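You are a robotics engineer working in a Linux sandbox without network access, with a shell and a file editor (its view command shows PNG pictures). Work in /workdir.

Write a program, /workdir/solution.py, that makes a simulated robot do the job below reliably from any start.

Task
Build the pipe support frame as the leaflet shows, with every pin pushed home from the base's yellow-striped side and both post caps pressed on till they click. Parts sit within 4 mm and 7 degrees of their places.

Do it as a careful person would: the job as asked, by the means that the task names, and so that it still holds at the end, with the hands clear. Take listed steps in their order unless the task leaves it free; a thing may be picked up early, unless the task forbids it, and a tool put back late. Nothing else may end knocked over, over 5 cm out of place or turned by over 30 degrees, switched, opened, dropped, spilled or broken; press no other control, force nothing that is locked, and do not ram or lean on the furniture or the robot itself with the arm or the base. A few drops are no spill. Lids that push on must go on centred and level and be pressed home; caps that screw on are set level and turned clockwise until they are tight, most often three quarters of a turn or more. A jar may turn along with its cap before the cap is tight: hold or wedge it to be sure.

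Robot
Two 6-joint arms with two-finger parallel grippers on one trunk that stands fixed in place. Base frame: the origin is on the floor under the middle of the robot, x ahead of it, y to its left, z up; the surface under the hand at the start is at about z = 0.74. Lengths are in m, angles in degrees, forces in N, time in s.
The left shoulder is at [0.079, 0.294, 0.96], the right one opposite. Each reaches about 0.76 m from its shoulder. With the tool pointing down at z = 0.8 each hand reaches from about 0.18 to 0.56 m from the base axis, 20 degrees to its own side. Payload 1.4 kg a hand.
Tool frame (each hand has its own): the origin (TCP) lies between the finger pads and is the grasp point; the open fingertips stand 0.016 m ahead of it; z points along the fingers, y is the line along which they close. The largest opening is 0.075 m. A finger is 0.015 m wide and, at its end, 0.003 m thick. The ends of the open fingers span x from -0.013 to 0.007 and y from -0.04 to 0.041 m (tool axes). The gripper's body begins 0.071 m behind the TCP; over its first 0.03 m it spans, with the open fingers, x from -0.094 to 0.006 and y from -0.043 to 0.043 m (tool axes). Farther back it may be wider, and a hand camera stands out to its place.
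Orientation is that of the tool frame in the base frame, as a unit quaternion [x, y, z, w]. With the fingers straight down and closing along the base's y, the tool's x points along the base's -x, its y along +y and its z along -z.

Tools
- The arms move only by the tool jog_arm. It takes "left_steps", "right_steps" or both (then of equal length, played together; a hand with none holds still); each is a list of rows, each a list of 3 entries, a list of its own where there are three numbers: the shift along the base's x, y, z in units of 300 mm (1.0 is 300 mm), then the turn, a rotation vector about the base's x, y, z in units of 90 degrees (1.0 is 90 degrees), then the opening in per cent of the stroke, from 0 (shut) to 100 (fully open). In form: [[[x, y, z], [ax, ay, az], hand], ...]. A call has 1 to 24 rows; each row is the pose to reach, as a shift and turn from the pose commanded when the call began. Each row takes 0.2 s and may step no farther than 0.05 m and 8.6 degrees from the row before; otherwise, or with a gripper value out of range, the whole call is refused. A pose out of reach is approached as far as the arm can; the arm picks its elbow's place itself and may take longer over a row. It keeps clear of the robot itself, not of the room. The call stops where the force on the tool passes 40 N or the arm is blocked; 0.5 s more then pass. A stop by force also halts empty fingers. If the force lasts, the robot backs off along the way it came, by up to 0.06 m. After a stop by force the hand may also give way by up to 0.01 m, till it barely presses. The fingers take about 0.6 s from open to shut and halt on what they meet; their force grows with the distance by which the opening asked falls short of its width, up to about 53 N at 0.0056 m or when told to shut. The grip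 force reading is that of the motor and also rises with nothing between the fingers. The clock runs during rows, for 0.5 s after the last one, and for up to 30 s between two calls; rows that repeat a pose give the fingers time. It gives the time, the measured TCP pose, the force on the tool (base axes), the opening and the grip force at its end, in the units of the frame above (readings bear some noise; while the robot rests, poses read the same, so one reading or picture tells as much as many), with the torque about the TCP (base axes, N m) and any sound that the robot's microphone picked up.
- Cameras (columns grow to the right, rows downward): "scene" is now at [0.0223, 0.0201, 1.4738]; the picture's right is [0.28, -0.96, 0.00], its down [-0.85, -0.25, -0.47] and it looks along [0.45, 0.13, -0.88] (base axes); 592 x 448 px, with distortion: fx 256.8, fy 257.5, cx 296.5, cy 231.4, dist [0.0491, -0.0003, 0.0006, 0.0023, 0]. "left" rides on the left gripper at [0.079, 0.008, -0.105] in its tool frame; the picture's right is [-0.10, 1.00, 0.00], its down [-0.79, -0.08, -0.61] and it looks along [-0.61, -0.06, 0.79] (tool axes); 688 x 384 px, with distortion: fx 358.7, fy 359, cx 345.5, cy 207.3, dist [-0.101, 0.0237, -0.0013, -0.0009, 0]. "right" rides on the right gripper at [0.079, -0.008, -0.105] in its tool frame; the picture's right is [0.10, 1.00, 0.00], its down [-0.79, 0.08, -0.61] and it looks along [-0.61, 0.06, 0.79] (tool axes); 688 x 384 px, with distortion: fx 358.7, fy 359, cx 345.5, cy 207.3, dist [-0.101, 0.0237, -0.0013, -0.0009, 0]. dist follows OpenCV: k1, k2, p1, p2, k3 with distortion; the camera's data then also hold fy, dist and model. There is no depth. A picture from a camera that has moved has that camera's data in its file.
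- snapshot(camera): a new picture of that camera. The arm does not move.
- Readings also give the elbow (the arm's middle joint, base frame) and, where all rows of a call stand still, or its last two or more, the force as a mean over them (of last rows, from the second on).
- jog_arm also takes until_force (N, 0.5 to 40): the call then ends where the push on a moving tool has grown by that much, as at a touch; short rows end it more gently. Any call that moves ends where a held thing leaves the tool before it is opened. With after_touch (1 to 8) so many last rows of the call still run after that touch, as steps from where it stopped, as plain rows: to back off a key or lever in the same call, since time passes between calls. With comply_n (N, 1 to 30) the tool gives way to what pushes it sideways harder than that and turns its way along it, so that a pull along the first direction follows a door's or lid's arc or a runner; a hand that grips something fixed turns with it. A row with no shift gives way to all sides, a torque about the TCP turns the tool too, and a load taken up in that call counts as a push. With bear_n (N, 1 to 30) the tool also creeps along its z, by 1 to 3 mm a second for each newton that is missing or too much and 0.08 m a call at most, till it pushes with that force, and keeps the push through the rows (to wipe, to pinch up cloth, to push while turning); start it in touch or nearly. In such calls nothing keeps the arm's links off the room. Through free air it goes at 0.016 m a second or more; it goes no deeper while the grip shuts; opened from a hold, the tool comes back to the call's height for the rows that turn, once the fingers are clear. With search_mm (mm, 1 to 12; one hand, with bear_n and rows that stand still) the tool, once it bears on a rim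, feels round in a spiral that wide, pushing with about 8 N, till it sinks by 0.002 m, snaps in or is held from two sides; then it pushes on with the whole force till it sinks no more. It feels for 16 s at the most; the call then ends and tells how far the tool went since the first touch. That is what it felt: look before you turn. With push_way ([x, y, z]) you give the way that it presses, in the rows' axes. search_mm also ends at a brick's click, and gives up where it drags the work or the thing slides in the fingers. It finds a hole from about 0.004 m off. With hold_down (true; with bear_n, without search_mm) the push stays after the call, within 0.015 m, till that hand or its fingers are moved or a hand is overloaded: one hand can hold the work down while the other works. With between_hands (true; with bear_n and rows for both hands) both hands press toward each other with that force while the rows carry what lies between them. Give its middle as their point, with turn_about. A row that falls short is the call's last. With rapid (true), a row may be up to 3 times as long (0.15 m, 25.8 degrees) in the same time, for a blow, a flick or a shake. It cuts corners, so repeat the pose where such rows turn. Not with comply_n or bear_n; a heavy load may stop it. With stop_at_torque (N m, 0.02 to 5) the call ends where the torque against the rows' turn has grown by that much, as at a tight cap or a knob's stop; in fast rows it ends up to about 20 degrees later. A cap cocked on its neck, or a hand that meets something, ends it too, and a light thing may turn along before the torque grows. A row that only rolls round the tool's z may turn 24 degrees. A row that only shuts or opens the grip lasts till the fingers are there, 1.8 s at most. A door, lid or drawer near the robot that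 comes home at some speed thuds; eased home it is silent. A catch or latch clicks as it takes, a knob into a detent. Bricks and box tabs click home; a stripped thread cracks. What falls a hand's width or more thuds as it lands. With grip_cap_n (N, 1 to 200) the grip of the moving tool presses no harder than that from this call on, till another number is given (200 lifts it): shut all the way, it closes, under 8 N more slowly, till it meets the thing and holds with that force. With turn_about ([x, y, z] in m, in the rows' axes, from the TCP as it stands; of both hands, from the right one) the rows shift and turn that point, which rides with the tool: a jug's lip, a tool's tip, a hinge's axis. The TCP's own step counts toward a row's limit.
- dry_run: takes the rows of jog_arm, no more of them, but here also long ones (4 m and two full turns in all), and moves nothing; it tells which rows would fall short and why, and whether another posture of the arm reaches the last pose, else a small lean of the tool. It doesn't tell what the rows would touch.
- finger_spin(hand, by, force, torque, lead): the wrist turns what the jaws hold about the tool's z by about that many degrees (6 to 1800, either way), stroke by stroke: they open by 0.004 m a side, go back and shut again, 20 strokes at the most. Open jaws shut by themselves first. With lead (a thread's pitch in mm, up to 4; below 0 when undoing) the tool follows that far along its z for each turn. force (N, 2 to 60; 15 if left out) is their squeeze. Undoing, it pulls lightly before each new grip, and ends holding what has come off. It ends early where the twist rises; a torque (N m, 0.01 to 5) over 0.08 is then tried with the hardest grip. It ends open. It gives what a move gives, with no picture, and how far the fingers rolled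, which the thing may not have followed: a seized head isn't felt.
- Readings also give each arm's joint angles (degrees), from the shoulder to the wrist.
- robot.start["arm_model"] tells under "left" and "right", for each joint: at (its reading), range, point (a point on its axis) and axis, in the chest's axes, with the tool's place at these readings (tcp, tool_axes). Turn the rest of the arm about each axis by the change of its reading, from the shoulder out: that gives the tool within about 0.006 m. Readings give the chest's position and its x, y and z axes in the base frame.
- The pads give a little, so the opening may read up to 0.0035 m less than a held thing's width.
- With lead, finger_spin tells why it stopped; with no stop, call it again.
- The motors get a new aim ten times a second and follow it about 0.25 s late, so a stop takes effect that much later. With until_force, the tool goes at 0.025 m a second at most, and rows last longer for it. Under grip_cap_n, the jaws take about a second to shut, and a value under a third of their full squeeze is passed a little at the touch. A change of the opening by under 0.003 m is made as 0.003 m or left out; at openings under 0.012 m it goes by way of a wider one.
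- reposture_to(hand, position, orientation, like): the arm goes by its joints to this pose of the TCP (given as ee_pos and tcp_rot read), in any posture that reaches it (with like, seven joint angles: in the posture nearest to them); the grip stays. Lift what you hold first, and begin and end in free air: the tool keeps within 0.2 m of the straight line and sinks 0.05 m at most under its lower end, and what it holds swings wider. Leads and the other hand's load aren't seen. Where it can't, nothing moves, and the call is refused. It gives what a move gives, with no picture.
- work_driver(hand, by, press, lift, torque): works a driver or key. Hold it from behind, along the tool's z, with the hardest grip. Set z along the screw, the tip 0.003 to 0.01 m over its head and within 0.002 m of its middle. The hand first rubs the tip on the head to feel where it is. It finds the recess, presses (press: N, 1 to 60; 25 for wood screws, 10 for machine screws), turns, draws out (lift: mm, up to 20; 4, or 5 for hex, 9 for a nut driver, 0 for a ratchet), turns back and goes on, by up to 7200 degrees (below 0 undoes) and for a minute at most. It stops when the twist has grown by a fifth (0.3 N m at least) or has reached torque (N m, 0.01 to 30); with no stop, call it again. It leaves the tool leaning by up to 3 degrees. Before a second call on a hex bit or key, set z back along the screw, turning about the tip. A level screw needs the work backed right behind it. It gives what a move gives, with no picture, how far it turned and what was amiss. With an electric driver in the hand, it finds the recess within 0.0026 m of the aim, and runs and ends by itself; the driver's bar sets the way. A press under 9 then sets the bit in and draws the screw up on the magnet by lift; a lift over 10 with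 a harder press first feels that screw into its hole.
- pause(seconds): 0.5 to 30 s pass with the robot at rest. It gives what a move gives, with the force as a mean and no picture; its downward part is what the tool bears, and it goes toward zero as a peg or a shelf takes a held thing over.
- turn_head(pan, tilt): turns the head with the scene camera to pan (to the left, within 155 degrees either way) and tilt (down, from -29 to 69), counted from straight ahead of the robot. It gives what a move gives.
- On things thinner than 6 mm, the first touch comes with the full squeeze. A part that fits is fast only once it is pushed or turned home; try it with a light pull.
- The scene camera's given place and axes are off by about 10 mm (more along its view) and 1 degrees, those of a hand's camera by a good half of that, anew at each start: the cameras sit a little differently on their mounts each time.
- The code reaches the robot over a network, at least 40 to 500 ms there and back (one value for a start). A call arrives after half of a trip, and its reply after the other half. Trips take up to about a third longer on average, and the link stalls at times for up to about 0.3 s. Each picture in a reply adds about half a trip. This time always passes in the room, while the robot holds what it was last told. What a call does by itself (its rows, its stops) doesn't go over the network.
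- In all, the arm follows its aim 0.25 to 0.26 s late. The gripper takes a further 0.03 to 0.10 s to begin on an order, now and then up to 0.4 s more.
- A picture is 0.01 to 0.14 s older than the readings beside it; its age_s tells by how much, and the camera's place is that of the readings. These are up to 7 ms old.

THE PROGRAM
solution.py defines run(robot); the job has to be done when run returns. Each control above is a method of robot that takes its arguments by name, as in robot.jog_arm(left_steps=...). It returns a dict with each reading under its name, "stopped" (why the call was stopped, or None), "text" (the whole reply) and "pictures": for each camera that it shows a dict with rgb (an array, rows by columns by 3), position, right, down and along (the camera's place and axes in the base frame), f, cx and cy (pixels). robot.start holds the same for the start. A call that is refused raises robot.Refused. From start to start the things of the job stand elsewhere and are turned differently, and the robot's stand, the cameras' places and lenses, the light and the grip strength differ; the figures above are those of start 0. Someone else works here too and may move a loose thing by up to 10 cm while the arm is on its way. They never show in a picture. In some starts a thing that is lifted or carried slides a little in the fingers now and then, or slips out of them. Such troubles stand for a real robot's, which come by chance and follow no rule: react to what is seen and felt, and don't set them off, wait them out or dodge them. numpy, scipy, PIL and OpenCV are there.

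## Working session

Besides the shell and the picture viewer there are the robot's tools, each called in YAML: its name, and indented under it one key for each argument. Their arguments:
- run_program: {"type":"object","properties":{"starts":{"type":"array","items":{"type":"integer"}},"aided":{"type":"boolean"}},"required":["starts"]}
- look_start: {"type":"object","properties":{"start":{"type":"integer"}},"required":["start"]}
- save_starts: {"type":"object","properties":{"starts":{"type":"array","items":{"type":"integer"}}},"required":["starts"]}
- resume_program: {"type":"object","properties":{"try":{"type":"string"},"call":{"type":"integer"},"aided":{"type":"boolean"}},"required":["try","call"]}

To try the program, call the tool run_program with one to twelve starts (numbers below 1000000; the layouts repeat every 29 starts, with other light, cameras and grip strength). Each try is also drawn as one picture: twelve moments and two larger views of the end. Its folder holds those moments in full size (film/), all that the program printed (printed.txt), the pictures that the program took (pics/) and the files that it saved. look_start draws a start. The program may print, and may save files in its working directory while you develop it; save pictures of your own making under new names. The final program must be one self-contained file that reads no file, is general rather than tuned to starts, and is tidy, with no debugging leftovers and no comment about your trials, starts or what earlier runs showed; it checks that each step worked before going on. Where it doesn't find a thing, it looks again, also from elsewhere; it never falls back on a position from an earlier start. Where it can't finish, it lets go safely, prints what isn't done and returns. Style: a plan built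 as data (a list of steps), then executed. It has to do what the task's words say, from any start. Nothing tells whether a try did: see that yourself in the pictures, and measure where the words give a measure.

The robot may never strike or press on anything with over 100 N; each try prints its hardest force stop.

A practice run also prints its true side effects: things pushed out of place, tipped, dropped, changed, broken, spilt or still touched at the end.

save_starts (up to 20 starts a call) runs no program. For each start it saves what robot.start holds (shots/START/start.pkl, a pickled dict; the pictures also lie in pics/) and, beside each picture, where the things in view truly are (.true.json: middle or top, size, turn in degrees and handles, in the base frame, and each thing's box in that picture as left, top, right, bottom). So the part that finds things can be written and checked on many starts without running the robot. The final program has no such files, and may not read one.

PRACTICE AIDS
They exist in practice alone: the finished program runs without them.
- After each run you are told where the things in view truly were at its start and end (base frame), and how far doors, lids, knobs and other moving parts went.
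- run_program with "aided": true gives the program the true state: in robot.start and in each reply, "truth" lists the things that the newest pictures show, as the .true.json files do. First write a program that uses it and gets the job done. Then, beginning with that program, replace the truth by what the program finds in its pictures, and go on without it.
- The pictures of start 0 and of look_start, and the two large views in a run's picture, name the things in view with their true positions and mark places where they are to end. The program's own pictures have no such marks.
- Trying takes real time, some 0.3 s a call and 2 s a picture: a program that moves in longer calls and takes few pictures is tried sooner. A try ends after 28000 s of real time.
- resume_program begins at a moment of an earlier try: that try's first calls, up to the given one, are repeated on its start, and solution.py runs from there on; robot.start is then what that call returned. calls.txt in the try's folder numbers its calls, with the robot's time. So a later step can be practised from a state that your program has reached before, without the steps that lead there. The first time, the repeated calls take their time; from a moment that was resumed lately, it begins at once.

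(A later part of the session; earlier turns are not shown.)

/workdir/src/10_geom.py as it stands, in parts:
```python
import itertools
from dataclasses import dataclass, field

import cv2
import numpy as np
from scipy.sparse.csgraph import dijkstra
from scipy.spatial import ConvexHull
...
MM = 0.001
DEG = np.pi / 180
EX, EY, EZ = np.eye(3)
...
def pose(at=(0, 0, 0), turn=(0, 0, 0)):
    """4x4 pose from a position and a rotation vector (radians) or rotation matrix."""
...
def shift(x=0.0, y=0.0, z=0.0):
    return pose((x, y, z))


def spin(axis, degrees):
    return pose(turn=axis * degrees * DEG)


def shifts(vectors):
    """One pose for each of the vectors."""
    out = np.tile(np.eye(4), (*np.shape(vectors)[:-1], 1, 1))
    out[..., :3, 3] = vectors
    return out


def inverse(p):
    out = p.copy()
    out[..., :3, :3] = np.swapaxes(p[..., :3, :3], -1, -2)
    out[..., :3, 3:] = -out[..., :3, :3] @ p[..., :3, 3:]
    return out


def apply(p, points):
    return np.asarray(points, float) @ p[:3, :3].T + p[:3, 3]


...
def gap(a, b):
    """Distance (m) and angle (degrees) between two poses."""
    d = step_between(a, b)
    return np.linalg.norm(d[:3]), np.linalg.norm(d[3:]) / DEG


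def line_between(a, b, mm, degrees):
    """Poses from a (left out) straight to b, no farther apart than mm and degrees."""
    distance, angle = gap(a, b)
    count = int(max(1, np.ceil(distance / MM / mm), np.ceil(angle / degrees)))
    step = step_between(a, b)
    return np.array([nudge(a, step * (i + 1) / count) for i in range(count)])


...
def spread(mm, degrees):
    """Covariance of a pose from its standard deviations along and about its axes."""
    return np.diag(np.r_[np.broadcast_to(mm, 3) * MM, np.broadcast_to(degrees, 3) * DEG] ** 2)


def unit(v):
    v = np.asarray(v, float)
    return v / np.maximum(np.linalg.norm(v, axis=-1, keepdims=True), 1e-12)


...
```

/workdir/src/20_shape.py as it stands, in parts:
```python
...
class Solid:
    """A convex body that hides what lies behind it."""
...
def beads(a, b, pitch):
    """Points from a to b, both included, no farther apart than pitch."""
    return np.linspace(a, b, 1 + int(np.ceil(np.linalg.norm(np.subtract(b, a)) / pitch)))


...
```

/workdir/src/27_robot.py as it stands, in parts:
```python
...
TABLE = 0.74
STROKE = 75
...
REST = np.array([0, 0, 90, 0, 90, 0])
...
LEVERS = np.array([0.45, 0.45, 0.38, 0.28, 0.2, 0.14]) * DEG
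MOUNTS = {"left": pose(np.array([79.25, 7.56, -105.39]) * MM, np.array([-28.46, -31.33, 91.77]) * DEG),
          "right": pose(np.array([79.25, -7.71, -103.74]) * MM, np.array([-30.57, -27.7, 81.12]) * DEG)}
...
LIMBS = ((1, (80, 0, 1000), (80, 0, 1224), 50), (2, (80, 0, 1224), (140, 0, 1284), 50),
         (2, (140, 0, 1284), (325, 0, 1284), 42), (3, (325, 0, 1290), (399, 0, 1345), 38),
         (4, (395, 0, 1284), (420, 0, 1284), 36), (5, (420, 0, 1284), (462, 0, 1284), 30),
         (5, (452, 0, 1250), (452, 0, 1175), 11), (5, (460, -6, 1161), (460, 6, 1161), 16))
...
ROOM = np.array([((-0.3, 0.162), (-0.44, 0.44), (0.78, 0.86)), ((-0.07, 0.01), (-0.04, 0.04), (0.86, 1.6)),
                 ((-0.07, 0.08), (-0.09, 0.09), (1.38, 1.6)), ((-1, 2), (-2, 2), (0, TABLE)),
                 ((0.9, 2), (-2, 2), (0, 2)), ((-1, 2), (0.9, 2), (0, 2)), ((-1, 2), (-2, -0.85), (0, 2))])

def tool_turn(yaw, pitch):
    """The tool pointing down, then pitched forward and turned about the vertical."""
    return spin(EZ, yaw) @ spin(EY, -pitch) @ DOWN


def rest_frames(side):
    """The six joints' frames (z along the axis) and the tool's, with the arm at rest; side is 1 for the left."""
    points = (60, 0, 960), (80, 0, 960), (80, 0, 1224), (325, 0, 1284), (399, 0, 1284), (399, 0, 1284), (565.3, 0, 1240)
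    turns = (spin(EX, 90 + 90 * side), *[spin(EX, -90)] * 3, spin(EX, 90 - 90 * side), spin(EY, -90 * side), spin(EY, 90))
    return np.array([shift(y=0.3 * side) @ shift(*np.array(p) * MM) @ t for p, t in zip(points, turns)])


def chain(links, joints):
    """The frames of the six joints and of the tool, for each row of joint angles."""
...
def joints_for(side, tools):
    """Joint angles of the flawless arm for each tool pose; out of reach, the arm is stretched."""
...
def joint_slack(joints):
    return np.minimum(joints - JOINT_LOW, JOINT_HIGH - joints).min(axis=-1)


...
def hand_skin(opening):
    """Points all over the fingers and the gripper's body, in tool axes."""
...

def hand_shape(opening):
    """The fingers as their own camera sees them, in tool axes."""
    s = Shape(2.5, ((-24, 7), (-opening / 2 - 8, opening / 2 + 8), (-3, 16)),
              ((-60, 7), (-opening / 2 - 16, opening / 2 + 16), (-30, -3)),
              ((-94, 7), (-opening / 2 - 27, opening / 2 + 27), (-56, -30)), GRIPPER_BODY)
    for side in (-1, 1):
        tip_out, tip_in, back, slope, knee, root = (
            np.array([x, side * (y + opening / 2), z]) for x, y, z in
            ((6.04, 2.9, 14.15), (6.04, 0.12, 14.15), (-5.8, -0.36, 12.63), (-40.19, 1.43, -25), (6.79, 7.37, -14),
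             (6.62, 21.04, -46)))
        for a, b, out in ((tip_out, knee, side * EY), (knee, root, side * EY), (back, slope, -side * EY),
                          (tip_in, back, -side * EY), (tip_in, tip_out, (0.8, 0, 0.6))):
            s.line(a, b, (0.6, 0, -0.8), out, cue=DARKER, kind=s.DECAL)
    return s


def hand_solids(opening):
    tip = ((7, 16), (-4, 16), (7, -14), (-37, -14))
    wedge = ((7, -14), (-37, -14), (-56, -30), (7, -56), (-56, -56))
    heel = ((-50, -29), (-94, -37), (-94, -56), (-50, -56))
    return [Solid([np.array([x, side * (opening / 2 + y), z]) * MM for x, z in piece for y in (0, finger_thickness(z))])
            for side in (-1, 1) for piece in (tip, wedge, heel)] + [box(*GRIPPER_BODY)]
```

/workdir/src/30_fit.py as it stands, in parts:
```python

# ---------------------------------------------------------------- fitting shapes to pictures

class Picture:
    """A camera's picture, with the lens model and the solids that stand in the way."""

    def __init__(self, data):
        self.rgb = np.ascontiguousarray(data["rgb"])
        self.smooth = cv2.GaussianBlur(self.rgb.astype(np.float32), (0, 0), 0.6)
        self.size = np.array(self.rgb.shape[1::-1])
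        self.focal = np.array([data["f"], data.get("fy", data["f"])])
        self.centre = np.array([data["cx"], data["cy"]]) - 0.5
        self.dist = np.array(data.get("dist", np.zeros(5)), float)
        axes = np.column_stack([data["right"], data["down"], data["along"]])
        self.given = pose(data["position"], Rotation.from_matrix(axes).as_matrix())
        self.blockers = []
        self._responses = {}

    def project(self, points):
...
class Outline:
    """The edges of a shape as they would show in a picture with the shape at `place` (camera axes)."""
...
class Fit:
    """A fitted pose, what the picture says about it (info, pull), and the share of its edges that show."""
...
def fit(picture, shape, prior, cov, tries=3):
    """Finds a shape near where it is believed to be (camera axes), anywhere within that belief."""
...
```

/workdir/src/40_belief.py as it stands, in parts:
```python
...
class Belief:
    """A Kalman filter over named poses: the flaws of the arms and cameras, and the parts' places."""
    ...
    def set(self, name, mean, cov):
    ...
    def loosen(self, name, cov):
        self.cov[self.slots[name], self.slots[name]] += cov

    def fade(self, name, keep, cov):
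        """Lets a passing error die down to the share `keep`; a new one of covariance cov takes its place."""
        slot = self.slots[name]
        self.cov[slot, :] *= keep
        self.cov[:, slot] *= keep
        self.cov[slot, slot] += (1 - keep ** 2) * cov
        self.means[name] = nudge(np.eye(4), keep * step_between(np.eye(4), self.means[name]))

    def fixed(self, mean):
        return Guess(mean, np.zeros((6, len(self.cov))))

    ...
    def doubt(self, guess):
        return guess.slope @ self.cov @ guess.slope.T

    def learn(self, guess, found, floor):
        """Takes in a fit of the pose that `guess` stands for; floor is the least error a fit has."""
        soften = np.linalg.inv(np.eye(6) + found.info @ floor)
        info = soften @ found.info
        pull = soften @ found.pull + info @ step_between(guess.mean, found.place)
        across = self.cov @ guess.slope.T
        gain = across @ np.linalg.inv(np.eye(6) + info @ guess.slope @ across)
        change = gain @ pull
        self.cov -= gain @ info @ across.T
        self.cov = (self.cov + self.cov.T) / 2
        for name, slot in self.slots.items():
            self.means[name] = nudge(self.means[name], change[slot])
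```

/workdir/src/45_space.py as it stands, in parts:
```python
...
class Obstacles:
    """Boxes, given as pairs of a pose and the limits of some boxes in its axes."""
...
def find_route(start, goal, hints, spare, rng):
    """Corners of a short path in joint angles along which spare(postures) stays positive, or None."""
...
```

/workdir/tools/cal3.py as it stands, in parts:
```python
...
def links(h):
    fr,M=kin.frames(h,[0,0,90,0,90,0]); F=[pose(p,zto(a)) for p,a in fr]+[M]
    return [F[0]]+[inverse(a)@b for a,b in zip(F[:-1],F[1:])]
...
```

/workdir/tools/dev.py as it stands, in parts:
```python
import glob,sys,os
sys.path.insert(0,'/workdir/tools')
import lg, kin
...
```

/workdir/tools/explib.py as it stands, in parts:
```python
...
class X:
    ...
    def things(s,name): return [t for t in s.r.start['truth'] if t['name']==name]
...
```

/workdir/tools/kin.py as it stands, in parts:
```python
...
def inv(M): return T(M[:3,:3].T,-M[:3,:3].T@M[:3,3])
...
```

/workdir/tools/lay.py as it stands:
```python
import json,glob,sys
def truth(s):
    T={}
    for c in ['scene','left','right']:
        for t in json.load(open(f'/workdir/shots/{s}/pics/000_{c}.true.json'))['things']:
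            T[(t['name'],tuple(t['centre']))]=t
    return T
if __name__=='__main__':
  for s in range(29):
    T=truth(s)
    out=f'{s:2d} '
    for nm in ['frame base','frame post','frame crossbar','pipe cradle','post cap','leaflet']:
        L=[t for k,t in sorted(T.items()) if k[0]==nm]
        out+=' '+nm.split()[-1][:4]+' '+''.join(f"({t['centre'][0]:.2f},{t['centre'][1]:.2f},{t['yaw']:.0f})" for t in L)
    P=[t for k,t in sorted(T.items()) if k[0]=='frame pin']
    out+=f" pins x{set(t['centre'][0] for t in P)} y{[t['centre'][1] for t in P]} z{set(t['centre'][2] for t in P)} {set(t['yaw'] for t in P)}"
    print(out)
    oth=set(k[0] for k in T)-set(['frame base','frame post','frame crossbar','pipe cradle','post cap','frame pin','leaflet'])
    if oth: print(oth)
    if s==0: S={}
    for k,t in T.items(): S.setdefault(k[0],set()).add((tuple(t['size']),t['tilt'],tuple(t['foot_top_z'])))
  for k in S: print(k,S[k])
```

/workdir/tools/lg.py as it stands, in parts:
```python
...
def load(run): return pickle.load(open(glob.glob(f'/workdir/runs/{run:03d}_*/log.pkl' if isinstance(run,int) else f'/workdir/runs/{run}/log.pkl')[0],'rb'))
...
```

```bash
cd /workdir; cat > src/50_arm.py <<'EOF'


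# ---------------------------------------------------------------- an arm

class Setback(Exception):
    """A step didn't go as planned; it may be tried again."""


WOBBLE = spread(0.6, 0.1)
MARGIN = 0.025


class Arm:
    """One arm. Its poses are true ones: the belief holds the flaws by which its readings differ."""

    def __init__(self, bench, name, side):
        self.bench, self.belief, self.name, self.side = bench, bench.belief, name, side
        rest = rest_frames(side)
        self.links = np.array([rest[0], *(inverse(rest[:-1]) @ rest[1:])])
        self.limbs = [(joint, apply(inverse(rest[joint]) @ shift(y=0.3 * side), beads(a, b, 0.7 * radius) * MM), radius * MM)
                      for joint, a, b, radius in LIMBS]
        self.reading = self.aim = self.joints = self.width = self.load = None
        self.opening = STROKE
        self.belief.set((self, 0), np.eye(4), spread(14, (1, 1, 0.6)))
        for joint, offset in enumerate((0.7, 0.7, 3.5, 3, 3), start=1):
            self.belief.set((self, joint), np.eye(4), spread(0.6, (0.1, 0.1, offset)))
        self.belief.set((self, "wobble"), np.eye(4), WOBBLE)
        self.belief.set((self, "camera"), MOUNTS[name], spread((3.5, 3.5, 7), 0.6))

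    def take_in(self, reply):
        self.reading = pose(reply[self.name + "_ee_pos"], Rotation.from_quat(reply[self.name + "_tcp_rot"]).as_matrix())
        self.width = reply[self.name + "_width"] / MM
        before, self.joints = self.joints, joints_for(self.side, self.reading[None])[0]
        if before is not None:
            self.belief.fade((self, "wobble"), np.exp(-np.linalg.norm(self.joints - before) / 15), WOBBLE)

    def guess(self):
        """The tool's pose."""
        guess = self.belief.fixed(np.eye(4))
        for joint, angle in enumerate(self.joints - REST):
            guess = guess @ self.links[joint] @ self.belief[self, joint] @ spin(EZ, angle)
        return guess @ self.belief[self, "wobble"] @ self.links[6]

    def camera(self):
        return self.guess() @ self.belief[self, "camera"]

    def frames(self, joints):
        means = self.belief.means
        flawed = [self.links[joint] @ means[self, joint] for joint in range(6)]
        return chain(flawed + [means[self, "wobble"] @ self.links[6]], joints)

    @property
    def tool(self):
        return self.frames(self.joints)[0, 6]

    def readings(self, joints):
        return chain(self.links, joints)[:, 6]

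    def solve(self, tools):
        """The joint readings at which the tool truly takes these poses."""
        shape, tools = tools.shape[:-2], tools.reshape(-1, 4, 4)
        joints = joints_for(self.side, tools)
        for _ in range(5):
            joints = joints_for(self.side, self.readings(joints) @ inverse(self.frames(joints)[:, 6]) @ tools)
        return joints.reshape(*shape, 6)

    def clouds(self, joints, opening=None, laden=True):
        """The arm, its hand and its load at these postures, as Obstacles.room takes them."""
        frames = self.frames(joints)
        clouds = [(frames[:, joint], points, radius) for joint, points, radius in self.limbs]
        clouds.append((frames[:, 6], hand_skin(self.width if opening is None else opening), 0))
        if self.load and laden:
            clouds.append((frames[:, 6] @ self.belief.means[self.load], self.load.shape.skin, 0))
        return clouds

    def bodies(self, joints=None):
        """The arm and its hand as boxes, as Obstacles takes them."""
        frames = self.frames(self.joints if joints is None else joints)[0]
        bodies = [(frames[6], hand_shape(round(self.width)).bulk)]
        for joint, points, radius in self.limbs:
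            along = points[-1] - points[0]
            turn = Rotation.align_vectors([along], [EZ])[0].as_matrix()
            bulk = [(-radius, radius), (-radius, radius), (-radius, np.linalg.norm(along) + radius)]
            bodies.append((frames[joint] @ pose(points[0], turn), np.array([bulk])))
        return bodies

    def rate(self, sweeps, obstacles, opening=None, least=2.5 * MM, ample=10 * MM, laden=False):
        """What each of some runs of tool poses costs in nearness to obstacles and joint limits; inf if it can't be."""
        joints = self.solve(sweeps)
        slack = joint_slack(joints).min(axis=1)
        cost, reached = np.full(len(sweeps), np.inf), slack > 3
        if reached.any():
            room = obstacles.room(self.clouds(joints[reached].reshape(-1, 6), opening, laden))
            room = room.reshape(reached.sum(), -1).min(axis=1)
            tight = np.clip((ample - room) / (ample - least), 0, None)
            cost[reached] = np.where(room > least, 3 * tight ** 2 + np.clip(1.5 - slack[reached] / 8, 0, None) ** 2, np.inf)
        return cost

    def rows(self, readings):
        """jog_arm's rows that lead through these readings."""
        turns = Rotation.from_matrix(readings[:, :3, :3] @ self.aim[:3, :3].T).as_rotvec() / (90 * DEG)
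        moves = (readings[:, :3, 3] - self.aim[:3, 3]) / 0.3
        return [[move.tolist(), turn.tolist(), 100 * self.opening / STROKE] for move, turn in zip(moves, turns)]

    def swing(self, goal):
        """Straight in joint angles to a posture."""
        for count in itertools.count(1):
            path = self.readings(np.linspace(self.joints, goal, count + 1))
            if all(distance < 0.03 and angle < 6.5 for distance, angle in map(gap, path, path[1:])):
                return self.bench.jog({self: path[1:]})

    def glide(self, goal, pace=10, touching=False):
        """In a straight line to a pose, at pace mm a row."""
        start = self.frames(joints_for(self.side, self.aim[None]))[0, 6]
        joints = self.solve(line_between(start, goal, pace, 4))
        if joint_slack(joints[-1]) < min(0.5, joint_slack(self.joints)):
            raise Setback(f"the {self.name} hand can't reach")
        return self.bench.jog({self: self.readings(joints)}, touching)

    def settle(self, goal, within=0.6):
        """Glides to a pose again and again till the joints' friction lets the tool rest within so many mm."""
        for _ in range(6):
            distance, angle = gap(self.tool, goal)
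            if distance < within * MM and angle < 0.7 * within:
                break
            self.glide(goal)

    def travel(self, goal):
        """To a pose, on a way that keeps clear of everything known."""
        ends = np.array([self.joints, self.solve(goal)])
        if joint_slack(ends[1]) < 1:
            raise Setback(f"the {self.name} hand can't reach")
        obstacles = self.bench.obstacles(self)
        rooms = obstacles.room(self.clouds(ends))
        tools = np.array([self.tool, goal])
        raised = [shift(z=up) @ tool @ shift(z=-back) @ spin(EY, -pitch) for tool in tools
                  for up in (0, 0.04, 0.1, 0.16) for back in (0, 0.05, 0.1) for pitch in (0, 25)]
        hints = self.solve(np.array(raised))
        for margin in self.bench.caution * MARGIN * np.array([1, 0.6, 0.35]):
            def spare(joints):
                away = np.linalg.norm((joints[:, None] - ends) * LEVERS, axis=2)
                needed = np.minimum(rooms - 0.3 * np.abs(rooms) - 0.5 * MM + 0.1 * away, margin).min(axis=1)
                return obstacles.room(self.clouds(joints)) - needed

            route = find_route(*ends, hints, spare, self.bench.rng)
            if route is not None:
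                for corner in route:
                    self.swing(corner)
                return
        raise Setback(f"the {self.name} hand finds no free way")

    def withdraw(self):
        """Backs the open hand straight off whatever lies between or before its fingers."""
        obstacles = self.bench.obstacles(self)
        for length in (0.06, 0.04, 0.02):
            sweeps = ways_out(self.tool[None], length)[0, :, 1:]
            cost = self.rate(sweeps, obstacles, least=-4 * MM, ample=20 * MM)
            if np.isfinite(cost.min()):
                self.glide(sweeps[cost.argmin(), -1])
                return

    def set_grip(self, opening, touching=False):
        self.opening = min(opening, STROKE)
        self.bench.jog({self: np.array([self.aim] * 4)}, touching)


def ways_out(tools, length):
    """For each tool pose, three straight runs away from it: backwards, upwards and between the two."""
    back = -tools[:, None, :3, 2]
    ways = unit(back + np.array([0, 1, 100])[:, None] * EZ)
    return shifts(ways[:, :, None] * np.array([0, 0.25, 0.55, 1])[:, None] * length) @ tools[:, None, None]
EOF
python - <<'EOF'
p='/workdir/src/27_robot.py'; s=open(p).read()
s=s.replace('def hand_shape(opening):','@lru_cache(maxsize=None)\ndef hand_shape(opening):').replace('def hand_solids(opening):','@lru_cache(maxsize=None)\ndef hand_solids(opening):')
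open(p,'w').write(s)
p='/workdir/src/10_geom.py'; s=open(p).read()
s=s.replace('from dataclasses import dataclass, field\n','from dataclasses import dataclass, field\nfrom functools import lru_cache\n')
open(p,'w').write(s)
EOF
cat > src/55_bench.py <<'EOF'


# ---------------------------------------------------------------- the bench: things, arms and cameras

FIT_FLOOR = spread(0.3, 0.1)
SUPPORT = {"base": 0.5, "post": 0.5, "bar": 0.5, "pin": 0.5, "cradle": 0.55, "cap": 0.55, "rack": 0.4, "holder": 0.4,
           "leaflet": 0.5}


class Thing:
    """A thing on the bench. The belief holds its pose in its parent's axes: an arm's, the base's, or the room's."""

    def __init__(self, kind):
        self.kind, self.shape, self.parent = kind, SHAPES[kind], None

    @property
    def loose(self):
        return self.parent is None and self.kind in GRIPS


class Bench:
    def __init__(self, robot):
        self.robot, self.belief, self.rng = robot, Belief(), np.random.default_rng(0)
        self.things, self.keep_out, self.caution = [], [], 1.6
        self.arms = [Arm(self, "left", 1), Arm(self, "right", -1)]
        self.lenses = {}
        self.belief.set("scene", np.eye(4), spread((6, 6, 11), 0.9))
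        for arm in self.arms:
            arm.take_in(robot.start)
            arm.aim = arm.reading
            near_enough = Fit(arm.reading, np.diag([1 / 0.007 ** 2] * 3 + [0] * 3))
            self.belief.learn(arm.guess(), near_enough, FIT_FLOOR)

    def other(self, arm):
        return self.arms[arm is self.arms[0]]

    def of_kind(self, kind):
        return [thing for thing in self.things if thing.kind == kind]

    def guess(self, thing):
        if isinstance(thing, Arm):
            return thing.guess()
        return self.guess(thing.parent) @ self.belief[thing] if thing.parent else self.belief[thing]

    def place(self, thing):
        if isinstance(thing, Arm):
            return thing.tool
        return self.place(thing.parent) @ self.belief.means[thing] if thing.parent else self.belief.means[thing]

    def put(self, thing, parent, place, cov):
        """From now on the thing stands at place in its parent's axes."""
        for arm in self.arms:
            arm.load = thing if arm is parent else None if arm.load is thing else arm.load
        thing.parent = parent
        self.belief.set(thing, place, cov)
        if thing not in self.things:
            self.things.append(thing)
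        return thing

    def obstacles(self, arm=None, but=(), more=(), arms=True):
        """All that the arm has to keep clear of, but for some things, and with more bodies."""
        bodies = [(self.place(thing), thing.shape.bulk) for thing in self.things
                  if thing not in but and (arm is None or thing.parent is not arm)]
        others = self.other(arm).bodies() if arm and arms else []
        return Obstacles([(np.eye(4), ROOM), *self.keep_out, *bodies, *others, *more])

    def jog(self, paths, touching=False):
        """Leads arms through equally long runs of readings. Unless touching, they count as having arrived."""
        for first in range(0, len(next(iter(paths.values()))), 22):
            pieces = {arm: path[first:first + 22] for arm, path in paths.items()}
            reply = self.robot.jog_arm(**{arm.name + "_steps": arm.rows(piece) for arm, piece in pieces.items()})
            for arm in self.arms:
                arm.take_in(reply)
            for arm, piece in pieces.items():
                short = any(key.startswith(arm.name + " hand out of reach") for key in reply)
                arm.aim = piece[-1] if touching and not (reply["stopped"] or short) else arm.reading
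            if reply["stopped"]:
                raise Setback(reply["stopped"])
        return reply

    # ------------------------------------------------------------ seeing

    def snap(self, arm=None):
        """A picture by a hand's camera, or by the scene camera; its `eye` gives the guess of the camera's pose."""
        name = arm.name if arm else "scene"
        picture = self.lenses[name] = Picture(self.robot.snapshot(camera=name)["pictures"][name])
        picture.arm = arm
        return picture

    def eye(self, picture):
        return picture.arm.camera() if picture.arm else self.belief.fixed(picture.given) @ self.belief["scene"]

    def screens(self, arm, but=()):
        """What may stand between the arm's camera and a thing, other than its own hand."""
        found = [(self.place(thing), thing.shape.solids, 0.8 * MM) for thing in self.things if thing not in but]
        for other in self.arms:
            if other is not arm:
                limbs = other.bodies()[1:]
                found.append((other.tool, hand_solids(round(other.width)), 3 * MM))
                found += [(place, [Solid(list(itertools.product(*bulk[0])))], 0) for place, bulk in limbs]
        return found + [(np.eye(4), [STAND], 3 * MM)]

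    def screen_off(self, picture, camera, screens, place, shape, slack=0.0):
        """Tells the picture which of the screens may hide a shape at place from a camera."""
        back = inverse(camera)
        picture.blockers = []
        if picture.arm:
            hand = inverse(self.belief.means[picture.arm, "camera"])
            picture.blockers.append((hand, hand_solids(round(picture.arm.width)), 1.2 * MM))
        target = apply(back @ place, shape.skin)
        seen = picture.project(target)
        low, high, far = seen.min(axis=0) - 8 - slack, seen.max(axis=0) + 8 + slack, target[:, 2].max()
        for where, solids, margin in screens:
            corners = apply(back @ where, np.vstack([solid.corners for solid in solids]))
            pixels = picture.project(corners)
            if corners[:, 2].min() < far and corners[:, 2].max() > 0 and (
                    corners[:, 2].min() < 0.02 or ((pixels.max(axis=0) > low) & (pixels.min(axis=0) < high)).all()):
                picture.blockers.append((back @ where, solids, margin))

    def match(self, picture, thing, slack=0):
        """Fits a thing in a picture; slack is the covariance of a move that it may have made."""
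        eye = self.eye(picture)
        guess = eye.inverse() @ self.guess(thing)
        self.screen_off(picture, eye.mean, self.screens(picture.arm, [thing]), self.place(thing), thing.shape, 40)
        return fit(picture, thing.shape, guess.mean, self.belief.doubt(guess) + FIT_FLOOR + slack)

    def measure(self, picture, thing, slack=None):
        """Refines a thing's pose from a picture. Gives None if too little of it is in view, else whether it is there."""
        found, moved = self.match(picture, thing), False
        if slack is not None:
            wide = self.match(picture, thing, slack)
            moved = wide.points >= 12 and wide.support > found.support + 0.1
            found = wide if moved else found
        if found.points < 12:
            return None
        if found.support < SUPPORT[thing.kind] or found.surprise > 30:
            return False
        if moved:
            self.belief.loosen(thing, slack)
        self.belief.learn(self.eye(picture).inverse() @ self.guess(thing), found, FIT_FLOOR)
        return True

    def measure_hand(self, picture):
        """Learns from the fingers in a picture how the camera sits on the hand."""
        arm = picture.arm
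        guess, picture.blockers = self.belief[arm, "camera"].inverse(), []
        found = fit(picture, hand_shape(round(arm.width)), guess.mean, self.belief.doubt(guess) + FIT_FLOOR, 4)
        if found.support > 0.5:
            self.belief.learn(guess, found, spread((0.7, 0.3, 1.2), 0.3))

    def look(self, arm, things, slack=None):
        """Takes a picture and measures the things in it, in their order; gives those that were seen."""
        picture = self.snap(arm)
        return [thing for thing in things if self.measure(picture, thing, slack)]

    def viewpoints(self, arm, point, distances):
        """Tool poses, free to take, from which the arm's camera has a point in the part that the fingers leave open."""
        mount = self.belief.means[arm, "camera"]
        yaws = np.arange(-100, 101, 25) - 25 * arm.side + self.rng.uniform(-12, 12)
        tools = np.array([pose(point) @ tool_turn(yaw, pitch) @ pose(-apply(mount, unit([0, -0.22, 1]) * distance))
                          for yaw in yaws for pitch in (-15, 0, 15, 30, 45) for distance in distances])
        margin = self.caution * 0.018
        cost = arm.rate(tools[:, None], self.obstacles(arm), least=margin, ample=margin + 0.01, laden=True)
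        return tools[np.isfinite(cost)]

    def best_view(self, arm, point, things, wanted, weights, distances=(0.18, 0.24, 0.32)):
        """The tool pose from which a look at the things tells most about the guess `wanted`, and the doubt then left."""
        tools = self.viewpoints(arm, point, distances)
        tools = tools[self.rng.permutation(len(tools))[:36]]
        picture, mount = self.lenses[arm.name], self.belief.means[arm, "camera"]
        guesses = [self.guess(thing) for thing in things]
        screens = [self.screens(arm, [thing]) for thing in things]
        here, best = arm.joints, (np.inf, None)
        for tool, joints in zip(tools, arm.solve(tools)):
            arm.joints = joints
            eye = arm.camera().inverse()
            arm.joints = here
            slopes, noises = [], []
            for thing, guess, screen in zip(things, guesses, screens):
                self.screen_off(picture, tool @ mount, screen, guess.mean, thing.shape)
                outline = Outline(picture, thing.shape, (eye @ guess).mean)
                if len(outline.at) >= 20:
                    jacobian = outline.jacobian()
                    slopes.append((eye @ guess).slope)
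                    noises.append(np.linalg.inv((jacobian.T * outline.trust) @ jacobian + np.eye(6)) + FIT_FLOOR)
            if slopes:
                left = self.belief.doubt_after(wanted, np.vstack(slopes), block_diag(*noises))
                score = np.sqrt(np.diag(left) @ weights) * (1 + 0.3 * np.linalg.norm((joints - here) * LEVERS))
                best = min(best, (score, tool), key=lambda pair: pair[0])
        return best[::-1]
EOF
python - <<'EOF'
p='/workdir/src/40_belief.py'; s=open(p).read()
s=s.replace('''    def learn(self, guess''','''    def doubt_after(self, guess, slope, noise):
        """The doubt that a measurement of this slope and noise would leave."""
        across = guess.slope @ self.cov @ slope.T
        return self.doubt(guess) - across @ np.linalg.solve(slope @ self.cov @ slope.T + noise, across.T)

    def learn(self, guess''')
open(p,'w').write(s)
p='/workdir/src/10_geom.py'; s=open(p).read()
s=s.replace('from scipy.sparse','from scipy.linalg import block_diag\nfrom scipy.sparse')
open(p,'w').write(s)
p='/workdir/src/27_robot.py'; s=open(p).read()
s=s.replace('''

def tool_turn(''','''STAND = box(*ROOM[0] / MM)


def tool_turn(''')
open(p,'w').write(s)
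p='/workdir/src/30_fit.py'; s=open(p).read()
s=s.replace("        self._responses = {}\n","").replace('def __init__(self, data):','def __init__(self, data, arm=None):\n        self.arm = arm')
open(p,'w').write(s)
p='/workdir/src/55_bench.py'; s=open(p).read()
s=s.replace('''["pictures"][name])
        picture.arm = arm
''','''["pictures"][name], arm)
''').replace("; its `eye` gives the guess of the camera's pose","")
open(p,'w').write(s)
EOF
cat > src/60_grips.py <<'EOF'


# ---------------------------------------------------------------- ways to hold the parts, and their places

PAD = np.array([-1, 0, 6]) * MM


class Grips:
    """The ways to hold a kind of part: the tool's poses in its axes, its widths there (mm) and their costs.

    Each way comes from a spot (point in mm, turn of the jaws, width, cost) and a lean about the line
    along which the jaws close. The twins are the turns that leave the part looking the same.
    """

    def __init__(self, spots, leans, best_lean, twins, cants=(0,)):
        ways = [(pose(np.array(point) * MM) @ tool_turn(turn, lean) @ pose(-PAD), width,
                 cost + ((abs(lean) - best_lean) / 50) ** 2) for point, turn, width, cost in spots for lean in leans]
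        self.holds, self.widths, self.costs = map(np.array, zip(*ways))
        self.twins, self.cants = np.array(twins), np.array(cants)


def turns_about(axis, count):
    return [spin(axis, 360 * i / count) for i in range(count)]


CANTS = 0, -9, 9, -18, 18
GRIPS = {
    "post": Grips([((0, 0, z), 0, 30, cost) for z, cost in ((168, 0), (148, 0), (117, 0.2), (85, 0.5))],
                  range(-90, 91, 10), 20, turns_about(EZ, 4)),
    "bar": Grips([((x, 0, 18), 0, 30, (x / 35) ** 2) for x in (-38, -25, -12, 12, 25, 38)],
                 range(-50, 51, 10), 0, turns_about(EZ, 2), CANTS),
    "pin": Grips([((x, 0, 5), 0, 18, cost) for x, cost in ((-33, 0), (-36, 0.5))],
                 range(20, 51, 5), 35, turns_about(EX, 36)),
    "cradle": Grips([((0, 0, 20), 0, 39, 0), ((0, 0, 27), 90, 44, 0.3)], range(-60, 61, 10), 10, turns_about(EZ, 2), CANTS),
    "cap": Grips([((0, 0, 18), 0, 36, 0)], range(-60, 61, 10), 10, turns_about(EZ, 4), CANTS),
}


@dataclass(eq=False)
class Slot:
    """A part's place in the base's axes. It slides in by `travel` (m) along `way`, led by the parts in `led_by`."""
    name: str
    kind: str
    place: np.ndarray
    way: np.ndarray
    travel: float
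    led_by: tuple = ()
    part: Thing = None


def post_slot(side):
    return Slot(f"{SIDES[side]} post", "post", shift(side * POST_X * MM, 0, PLATE * MM), -EZ, (SOCKET_TOP - PLATE) * MM)


def pin_slot(post, hole):
    in_socket = PLATE + hole < SOCKET_TOP
    face = SOCKET_HALF if in_socket else POST_HALF
    place = post.place @ shift(0, (-face - PIN_SHOULDER) * MM, hole * MM) @ spin(EZ, 90)
    return Slot(f"pin at {hole} mm in the {post.name}", "pin", place, EY, (PIN_TIP - PIN_SHOULDER) * MM,
                () if in_socket else (post,))


def bar_slot(name, posts, hole):
    return Slot(f"{name} crossbar", "bar", shift(z=(PLATE + hole + HOLE) * MM), -EZ, (POST_LENGTH - hole - HOLE) * MM, posts)


def cradle_slot(bar):
    place = bar.place @ shift(z=(BAR_HEIGHT - CRADLE_LEGS) * MM)
    return Slot(f"cradle on the {bar.name}", "cradle", place, -EZ, CRADLE_LEGS * MM, (bar,))


def cap_slot(post):
    place = post.place @ shift(z=(POST_LENGTH - CAP_PLUG) * MM)
    return Slot(f"cap on the {post.name}", "cap", place, -EZ, CAP_PLUG * MM, (post,))


SIDES = {-1: "left", 1: "right"}


def leaflet_slots():
    """The places in the order in which the leaflet fills them."""
    posts = tuple(post_slot(side) for side in SIDES)
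    lower, upper = (bar_slot(name, posts, hole) for name, hole in zip(("lower", "upper"), RINGED_HOLES))
    return [*posts,
            *(pin_slot(post, POST_HOLES[0]) for post in posts),
            *(pin_slot(post, RINGED_HOLES[0]) for post in posts),
            lower,
            cradle_slot(lower),
            *(pin_slot(post, RINGED_HOLES[1]) for post in posts),
            upper,
            cradle_slot(upper),
            *(cap_slot(post) for post in posts)]


HOVER = 0.03
PLAY = 14


def by_width(grips, chosen, rate):
    """Costs for the chosen ways to hold, rated in groups of one width; inf for the others."""
    costs = None
    for width in np.unique(grips.widths[chosen]):
        group = np.flatnonzero(chosen & (grips.widths == width))
        found = rate(grips.holds[group], width)
        costs = np.full((len(chosen), *found.shape[1:]), np.inf) if costs is None else costs
        costs[group] = found
    return costs


def pick_sweeps(place, holds, grips):
    """Tool poses up from a part at place, by hold, twin, cant, way out and distance."""
    tools = place @ grips.twins @ holds[:, None]
    axes = unit(np.cross(tools[..., :3, 1], EZ))
    turns = Rotation.from_rotvec((axes[:, :, None] * grips.cants[:, None] * DEG).reshape(-1, 3)).as_matrix()
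    canted = np.repeat(tools[:, :, None], len(grips.cants), axis=2).reshape(-1, 4, 4) @ pose(PAD)
    canted[:, :3, :3] = turns @ canted[:, :3, :3]
    return ways_out(canted @ pose(-PAD), 0.05).reshape(*tools.shape[:2], len(grips.cants), 3, 4, 4, 4)


def pick_costs(arm, kind, place, obstacles, chosen):
    """What it costs to take a part from place, by hold, twin, cant and way in."""
    grips = GRIPS[kind]

    def rate(holds, width):
        sweeps = pick_sweeps(place, holds, grips)
        cost = np.full(sweeps.shape[:4], np.inf)
        level = np.abs(sweeps[:, :, 0, 0, 0, 2, 1]) < 0.3
        live = level[..., None] & (joint_slack(joints_for(arm.side, sweeps[:, :, :, 0, 0].reshape(-1, 4, 4))) > -8
                                   ).reshape(cost.shape[:3])
        if live.any():
            cost[live] = arm.rate(sweeps[live].reshape(-1, 4, 4, 4), obstacles, width + PLAY).reshape(-1, 3)
        askew = sweeps[:, :, 0, 0, 0, 2, 1] * 8
        return cost + (askew ** 2)[..., None, None] + (grips.cants[:, None] / 9.0) ** 2

    return by_width(grips, chosen, rate)


def put_sweeps(goals, way, travel, holds):
    """Tool poses from a part's goals back out of its place, by hold, goal and distance."""
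    backs = shifts(-way * np.r_[np.linspace(0, travel, 2 + int(travel / 0.03)), travel + HOVER][:, None])
    return backs @ (goals @ holds[:, None])[:, :, None]


def put_costs(arm, kind, goal, way, travel, obstacles, chosen):
    """What it costs to bring a part to goal, by hold and twin."""
    grips = GRIPS[kind]

    def rate(holds, width):
        sweeps = put_sweeps(goal @ grips.twins, way, travel, holds)
        return arm.rate(sweeps.reshape(-1, *sweeps.shape[2:]), obstacles, width + 8).reshape(sweeps.shape[:2])

    return by_width(grips, chosen, rate)
EOF
cat > tools/sim.py <<'EOF'
from dev import *
import pickle,json,time
import lay
KIND={'frame base':'base','frame post':'post','frame crossbar':'bar','frame pin':'pin','pipe cradle':'cradle','post cap':'cap'}
class FakeRobot:
    class Refused(Exception): pass
    def __init__(s,n): s.start=pickle.load(open(f'/workdir/shots/{n}/start.pkl','rb'))
def empty(n=0):
    b=Bench(FakeRobot(n)); b.caution=1
    for a in b.arms: a.joints=a.solve(shift(.16,.5*a.side,1.0)@tool_turn(60*a.side,0))
    return b
EOF
cat > /tmp/t.py <<'EOF'
import sys; sys.path.insert(0,'/workdir/tools')
from sim import *
def test(x,y,yaw):
    b=empty(); W=pose((x,y,TABLE),EZ*yaw*DEG); b.put(Thing('base'),None,W,spread(1,1)); out=''
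    for sl in leaflet_slots():
        g=GRIPS[sl.kind]; res=[]
        for a in b.arms:
            c=put_costs(a,sl.kind,W@sl.place,W[:3,:3]@sl.way,sl.travel,b.obstacles(a),np.ones(len(g.holds),bool)).min(1)+g.costs
            res.append(f'{c.min():.1f}({np.isfinite(c).sum()})' if np.isfinite(c.min()) else '-')
        out+=f' {sl.kind[:3]} '+'/'.join(res)
        b.put(Thing(sl.kind),None,W@sl.place,spread(1,1))
    print(x,y,yaw,out)
t=time.time()
for x in (.30,.34,.38,.42,.46): test(x,0,-90)
for y in (.05,.1): test(.38,y,-90)
for yaw in (-105,-120): test(.38,0,yaw)
print(time.time()-t)
EOF
cd tools; OMP_NUM_THREADS=1 OPENBLAS_NUM_THREADS=1 python /tmp/t.py
```

```text
0.3 0 -90  pos 0.0(59)/0.0(55) pos 0.0(49)/0.0(59) pin -/- pin -/- pin -/- pin -/- bar -/- cra 1.7(7)/1.7(7) pin 0.0(9)/0.0(14) pin 0.0(14)/0.0(9) bar 0.2(23)/0.2(23) cra 0.1(12)/0.1(12) cap 0.5(12)/0.5(10) cap 0.5(10)/0.5(12)
0.34 0 -90  pos 0.0(64)/0.0(39) pos 0.0(36)/0.0(64) pin -/- pin -/- pin -/- pin -/- bar -/- cra 1.7(4)/1.7(4) pin 0.0(10)/0.0(14) pin 0.0(14)/0.0(10) bar 0.3(21)/0.3(21) cra 0.1(8)/0.1(8) cap 0.5(13)/0.6(6) cap 0.6(6)/0.5(13)
0.38 0 -90  pos 0.0(63)/0.0(29) pos 0.0(29)/0.0(63) pin -/- pin -/- pin -/- pin -/- bar -/- cra 2.0(4)/2.0(4) pin 0.0(14)/0.0(14) pin 0.0(14)/0.0(14) bar 0.3(18)/0.3(18) cra 0.2(8)/0.2(8) cap 0.5(12)/0.6(4) cap 0.6(4)/0.5(12)
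0.42 0 -90  pos 0.0(63)/0.2(25) pos 0.2(25)/0.0(63) pin 1.8(1)/1.8(1) pin 1.8(1)/1.8(1) pin 1.4(2)/2.3(1) pin 2.3(1)/1.4(2) bar -/- cra 2.4(3)/2.4(3) pin 0.0(14)/0.0(14) pin 0.0(14)/0.0(14) bar 0.5(14)/0.5(14) cra 0.2(6)/0.2(6) cap 0.5(12)/0.8(3) cap 0.8(3)/0.5(12)
0.46 0 -90  pos 0.0(62)/0.4(21) pos 0.4(21)/0.0(62) pin 0.0(14)/0.0(14) pin 0.0(14)/0.0(14) pin 0.0(14)/0.0(13) pin 0.0(13)/0.0(14) bar -/- cra 3.1(2)/3.1(2) pin 0.0(14)/0.0(14) pin 0.0(14)/0.0(14) bar 0.6(10)/0.6(10) cra 0.3(4)/0.3(4) cap 0.5(11)/1.1(2) cap 1.1(2)/0.5(11)
0.38 0.05 -90  pos 0.0(63)/0.2(25) pos 0.0(32)/0.0(48) pin -/- pin -/- pin -/- pin -/- bar -/- cra 1.7(4)/2.4(3) pin 0.0(14)/0.0(14) pin 0.0(14)/0.0(14) bar 0.3(24)/0.5(14) cra 0.2(8)/0.2(6) cap 0.5(13)/0.8(3) cap 0.6(5)/0.5(9)
0.38 0.1 -90  pos 0.0(61)/0.4(22) pos 0.0(34)/0.0(34) pin -/- pin -/- pin -/- pin -/- bar 4.8(1)/- cra 1.7(5)/3.1(2) pin 0.0(14)/0.0(14) pin 0.0(14)/0.0(14) bar 0.3(35)/0.5(9) cra 0.1(11)/0.3(4) cap 0.5(13)/1.1(1) cap 0.5(5)/0.5(5)
0.38 0 -105  pos 0.0(62)/0.0(49) pos 0.0(30)/0.0(52) pin 0.4(4)/- pin -/- pin 1.0(6)/- pin -/- bar 3.7(2)/- cra 2.4(4)/1.5(9) pin 0.0(14)/0.0(14) pin 0.0(14)/0.0(11) bar 0.5(26)/0.3(20) cra 0.2(9)/0.2(12) cap 0.5(12)/0.6(7) cap 0.6(4)/0.5(11)
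0.38 0 -120  pos 0.0(40)/0.0(28) pos 0.0(49)/0.0(59) pin 0.0(14)/0.0(14) pin -/- pin 0.0(14)/0.0(14) pin -/- bar 4.3(1)/- cra 2.4(4)/1.5(9) pin 0.0(14)/0.0(14) pin 0.0(14)/0.1(11) bar 2.1(2)/0.3(20) cra 0.4(9)/0.2(12) cap 0.5(6)/0.6(3) cap 0.5(7)/0.5(13)
7.229865789413452
```

```bash
cd /workdir; python - <<'EOF'
p='/workdir/src/60_grips.py'; s=open(p).read()
s=s.replace("(x / 35) ** 2) for x in (-38, -25, -12, 12, 25, 38)]","(x / 35) ** 2) for x in (-58, -40, -30, -15, 15, 30, 40, 58)]")
s=s.replace("range(-50, 51, 10), 0, turns_about(EZ, 2)","range(-40, 41, 8), 0, turns_about(EZ, 2)")
s=s.replace("HOVER = 0.03","HOVER = 0.012")
open(p,'w').write(s)
EOF
cat > /tmp/t.py <<'EOF'
import sys; sys.path.insert(0,'/workdir/tools')
from sim import *
def test(x,y,yaw):
    b=empty(); W=pose((x,y,TABLE),EZ*yaw*DEG); b.put(Thing('base'),None,W,spread(1,1)); out=''
    for i,sl in enumerate(leaflet_slots()):
        g=GRIPS[sl.kind]; res=[]
        if i in (2,3,4,5,6,7,10):
          for a in b.arms:
            c=put_costs(a,sl.kind,W@sl.place,W[:3,:3]@sl.way,sl.travel,b.obstacles(a),np.ones(len(g.holds),bool)).min(1)+g.costs
            res.append(f'{c.min():.1f}({np.isfinite(c).sum()})' if np.isfinite(c.min()) else '-')
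            if i==6 and np.isfinite(c.min()): h=g.holds[c.argmin()]; res[-1]+=f'[{(h@pose(PAD))[0,3]*1000:.0f},{np.degrees(np.arcsin(h[0,2])):.0f}]'
          out+=f' {sl.kind[:3]} '+'/'.join(res)
        b.put(Thing(sl.kind),None,W@sl.place,spread(1,1))
    print(x,y,yaw,out)
for x in (.41,.43,.45):
  for y in (-0.05,0,.05,.1):
    for yaw in (-90,-100,-110): test(x,y,yaw)
EOF
cd tools; OMP_NUM_THREADS=1 OPENBLAS_NUM_THREADS=1 python /tmp/t.py
```

```text
0.41 -0.05 -90  pin 0.8(4)/0.8(4) pin 0.7(4)/0.6(4) pin 1.0(5)/1.0(4) pin 0.5(4)/0.5(5) bar -/- cra 2.5(3)/1.7(4) bar 0.4(19)/0.3(44)
0.41 -0.05 -100  pin 0.0(14)/0.0(14) pin 1.0(3)/- pin 0.0(14)/0.0(14) pin 0.5(3)/- bar -/- cra 2.4(3)/1.7(4) bar 0.6(25)/0.3(33)
0.41 -0.05 -110  pin 0.0(14)/0.0(14) pin 0.3(4)/- pin 0.0(14)/0.0(14) pin 0.7(4)/- bar 3.4(1)[-58,-24]/4.9(1)[-58,0] cra 2.4(3)/1.7(9) bar 0.8(22)/0.3(33)
0.41 0 -90  pin 0.8(4)/0.8(4) pin 0.8(4)/0.8(4) pin 0.9(5)/0.5(4) pin 0.5(4)/0.9(5) bar -/- cra 2.4(4)/2.4(4) bar 0.4(30)/0.4(30)
0.41 0 -100  pin 0.0(14)/0.0(14) pin 1.0(3)/- pin 0.0(14)/0.0(14) pin 0.5(3)/- bar -/- cra 2.4(3)/2.3(4) bar 0.4(40)/0.3(27)
0.41 0 -110  pin 0.0(14)/0.0(14) pin 0.9(3)/- pin 0.0(14)/0.0(14) pin 1.0(4)/- bar 1.7(3)[-40,-16]/- cra 2.4(3)/1.5(9) bar 0.7(37)/0.3(28)
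0.41 0.05 -90  pin 0.6(4)/0.7(4) pin 0.8(4)/0.8(4) pin 0.5(5)/0.5(4) pin 1.0(4)/1.0(5) bar -/- cra 1.7(4)/2.5(3) bar 0.3(44)/0.4(19)
0.41 0.05 -100  pin 0.0(14)/0.0(14) pin 1.2(2)/- pin 0.0(14)/0.0(14) pin 1.2(3)/- bar 1.7(6)[-40,-16]/- cra 1.7(4)/2.6(5) bar 0.4(60)/0.4(20)
0.41 0.05 -110  pin 0.0(14)/0.0(14) pin 1.0(3)/- pin 0.0(14)/0.0(14) pin 1.0(3)/- bar 1.4(6)[-40,-16]/- cra 1.7(4)/1.5(9) bar 0.6(57)/0.4(22)
0.41 0.1 -90  pin 0.8(4)/0.5(4) pin 0.8(4)/0.8(4) pin 1.0(5)/0.5(5) pin 1.0(4)/1.0(5) bar 2.5(3)[-40,-16]/- cra 1.7(4)/3.9(1) bar 0.3(64)/0.6(11)
0.41 0.1 -100  pin 0.0(14)/0.0(14) pin 2.7(1)/- pin 0.0(14)/0.0(14) pin 1.7(2)/- bar 1.4(7)[-40,-16]/- cra 1.7(4)/1.8(6) bar 0.3(68)/0.6(12)
0.41 0.1 -110  pin 0.0(14)/0.0(14) pin 2.7(2)/- pin 0.0(14)/0.0(14) pin 2.2(2)/- bar 1.4(7)[-40,-16]/- cra 1.7(4)/1.5(5) bar 0.6(64)/0.4(15)
0.43 -0.05 -90  pin 0.0(14)/0.0(14) pin 0.0(14)/0.0(14) pin 0.0(14)/0.0(13) pin 0.0(13)/0.0(14) bar -/- cra 3.1(2)/1.9(4) bar 0.6(14)/0.4(42)
0.43 -0.05 -100  pin 0.0(14)/0.0(14) pin 0.0(9)/0.1(7) pin 0.0(14)/0.0(13) pin 0.0(10)/0.2(11) bar -/- cra 3.1(2)/1.8(4) bar 0.6(18)/0.3(32)
0.43 -0.05 -110  pin 0.0(14)/0.0(14) pin 0.0(9)/0.9(4) pin 0.0(14)/0.0(14) pin 0.0(10)/1.1(3) bar -/- cra 3.1(2)/1.7(7) bar 1.6(8)/0.3(31)
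0.43 0 -90  pin 0.0(14)/0.0(14) pin 0.0(14)/0.0(14) pin 0.0(14)/0.0(13) pin 0.0(13)/0.0(14) bar -/- cra 2.4(3)/2.4(3) bar 0.4(28)/0.4(28)
0.43 0 -100  pin 0.0(14)/0.0(14) pin 0.0(9)/0.3(7) pin 0.0(14)/0.0(14) pin 0.0(10)/0.5(8) bar 2.5(1)[-40,-16]/- cra 2.4(3)/2.4(3) bar 0.6(35)/0.4(23)
0.43 0 -110  pin 0.0(14)/0.0(14) pin 0.0(8)/1.3(4) pin 0.0(14)/0.0(14) pin 0.0(8)/2.7(1) bar 3.1(1)[-58,-24]/- cra 2.4(3)/1.6(8) bar 1.2(17)/0.3(24)
0.43 0.05 -90  pin 0.0(14)/0.0(14) pin 0.0(14)/0.0(14) pin 0.0(14)/0.0(13) pin 0.0(13)/0.0(14) bar -/- cra 1.9(4)/3.1(2) bar 0.4(42)/0.6(14)
0.43 0.05 -100  pin 0.0(14)/0.0(14) pin 0.0(9)/0.4(6) pin 0.0(14)/0.0(14) pin 0.0(10)/0.6(8) bar 1.5(6)[-40,-16]/- cra 2.1(4)/3.1(2) bar 0.5(50)/0.4(17)
0.43 0.05 -110  pin 0.0(14)/0.0(14) pin 0.0(8)/- pin 0.0(14)/0.0(14) pin 0.0(8)/- bar 1.8(3)[-40,-16]/- cra 2.2(4)/1.5(8) bar 1.3(27)/0.4(18)
0.43 0.1 -90  pin 0.0(14)/0.0(14) pin 0.0(14)/0.0(14) pin 0.0(14)/0.0(14) pin 0.0(13)/0.0(14) bar 2.2(4)[-40,-16]/- cra 1.7(4)/3.9(1) bar 0.3(61)/0.8(9)
0.43 0.1 -100  pin 0.0(14)/0.0(14) pin 0.0(8)/1.2(2) pin 0.0(14)/0.0(14) pin 0.0(9)/1.7(3) bar 1.4(7)[-40,-16]/- cra 1.7(4)/2.3(5) bar 0.4(65)/0.6(10)
0.43 0.1 -110  pin 0.0(14)/0.0(14) pin 0.0(8)/- pin 0.0(14)/0.0(14) pin 0.0(7)/- bar 1.6(6)[-40,-16]/- cra 1.7(4)/1.5(5) bar 1.0(41)/0.6(12)
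0.45 -0.05 -90  pin 0.0(14)/0.0(14) pin 0.0(14)/0.0(14) pin 0.0(14)/0.0(13) pin 0.0(13)/0.0(14) bar -/- cra 3.1(2)/2.4(3) bar 0.6(10)/0.4(37)
0.45 -0.05 -100  pin 0.0(14)/0.0(14) pin 0.0(14)/0.0(14) pin 0.0(14)/0.0(13) pin 0.0(13)/0.0(14) bar -/- cra 3.1(2)/2.4(3) bar 0.8(12)/0.4(28)
0.45 -0.05 -110  pin 0.0(14)/0.0(14) pin 0.0(14)/0.0(12) pin 0.0(14)/0.0(14) pin 0.0(13)/0.0(13) bar -/- cra 3.1(2)/2.4(4) bar 3.4(1)/0.3(27)
0.45 0 -90  pin 0.0(14)/0.0(14) pin 0.0(14)/0.0(14) pin 0.0(14)/0.0(13) pin 0.0(13)/0.0(14) bar -/- cra 2.4(3)/2.4(3) bar 0.5(25)/0.5(25)
0.45 0 -100  pin 0.0(14)/0.0(14) pin 0.0(14)/0.0(14) pin 0.0(14)/0.0(14) pin 0.0(13)/0.0(14) bar 2.6(2)[-40,-16]/- cra 2.4(3)/2.4(3) bar 0.7(27)/0.4(20)
0.45 0 -110  pin 0.0(14)/0.0(14) pin 0.0(13)/0.0(12) pin 0.0(14)/0.0(14) pin 0.0(12)/0.2(13) bar 4.2(1)[-58,-24]/- cra 2.4(3)/1.8(7) bar 2.8(4)/0.4(22)
0.45 0.05 -90  pin 0.0(14)/0.0(14) pin 0.0(14)/0.0(14) pin 0.0(14)/0.0(13) pin 0.0(13)/0.0(14) bar -/- cra 2.4(3)/3.1(2) bar 0.4(37)/0.6(10)
0.45 0.05 -100  pin 0.0(14)/0.0(14) pin 0.0(14)/0.0(14) pin 0.0(14)/0.0(14) pin 0.0(13)/0.0(13) bar 1.6(3)[-40,-16]/- cra 2.4(3)/3.1(2) bar 0.6(39)/0.6(13)
0.45 0.05 -110  pin 0.0(14)/0.0(14) pin 0.0(13)/0.1(11) pin 0.0(14)/0.0(14) pin 0.0(12)/0.2(13) bar 3.3(1)[-58,-24]/- cra 2.4(3)/1.5(6) bar 2.0(6)/0.4(15)
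0.45 0.1 -90  pin 0.0(14)/0.0(14) pin 0.0(14)/0.0(14) pin 0.0(14)/0.0(14) pin 0.0(13)/0.0(14) bar 2.0(5)[-40,-16]/- cra 1.7(4)/3.9(1) bar 0.4(57)/0.8(6)
0.45 0.1 -100  pin 0.0(14)/0.0(14) pin 0.0(13)/0.0(14) pin 0.0(14)/0.0(14) pin 0.0(12)/0.0(14) bar 1.5(6)[-40,-16]/- cra 1.8(4)/3.9(1) bar 0.7(49)/0.8(9)
0.45 0.1 -110  pin 0.0(14)/0.0(14) pin 0.0(13)/1.0(9) pin 0.0(14)/0.0(14) pin 0.0(12)/0.2(13) bar 2.2(3)[-40,-16]/- cra 1.8(4)/1.5(4) bar 1.8(12)/0.6(9)
```

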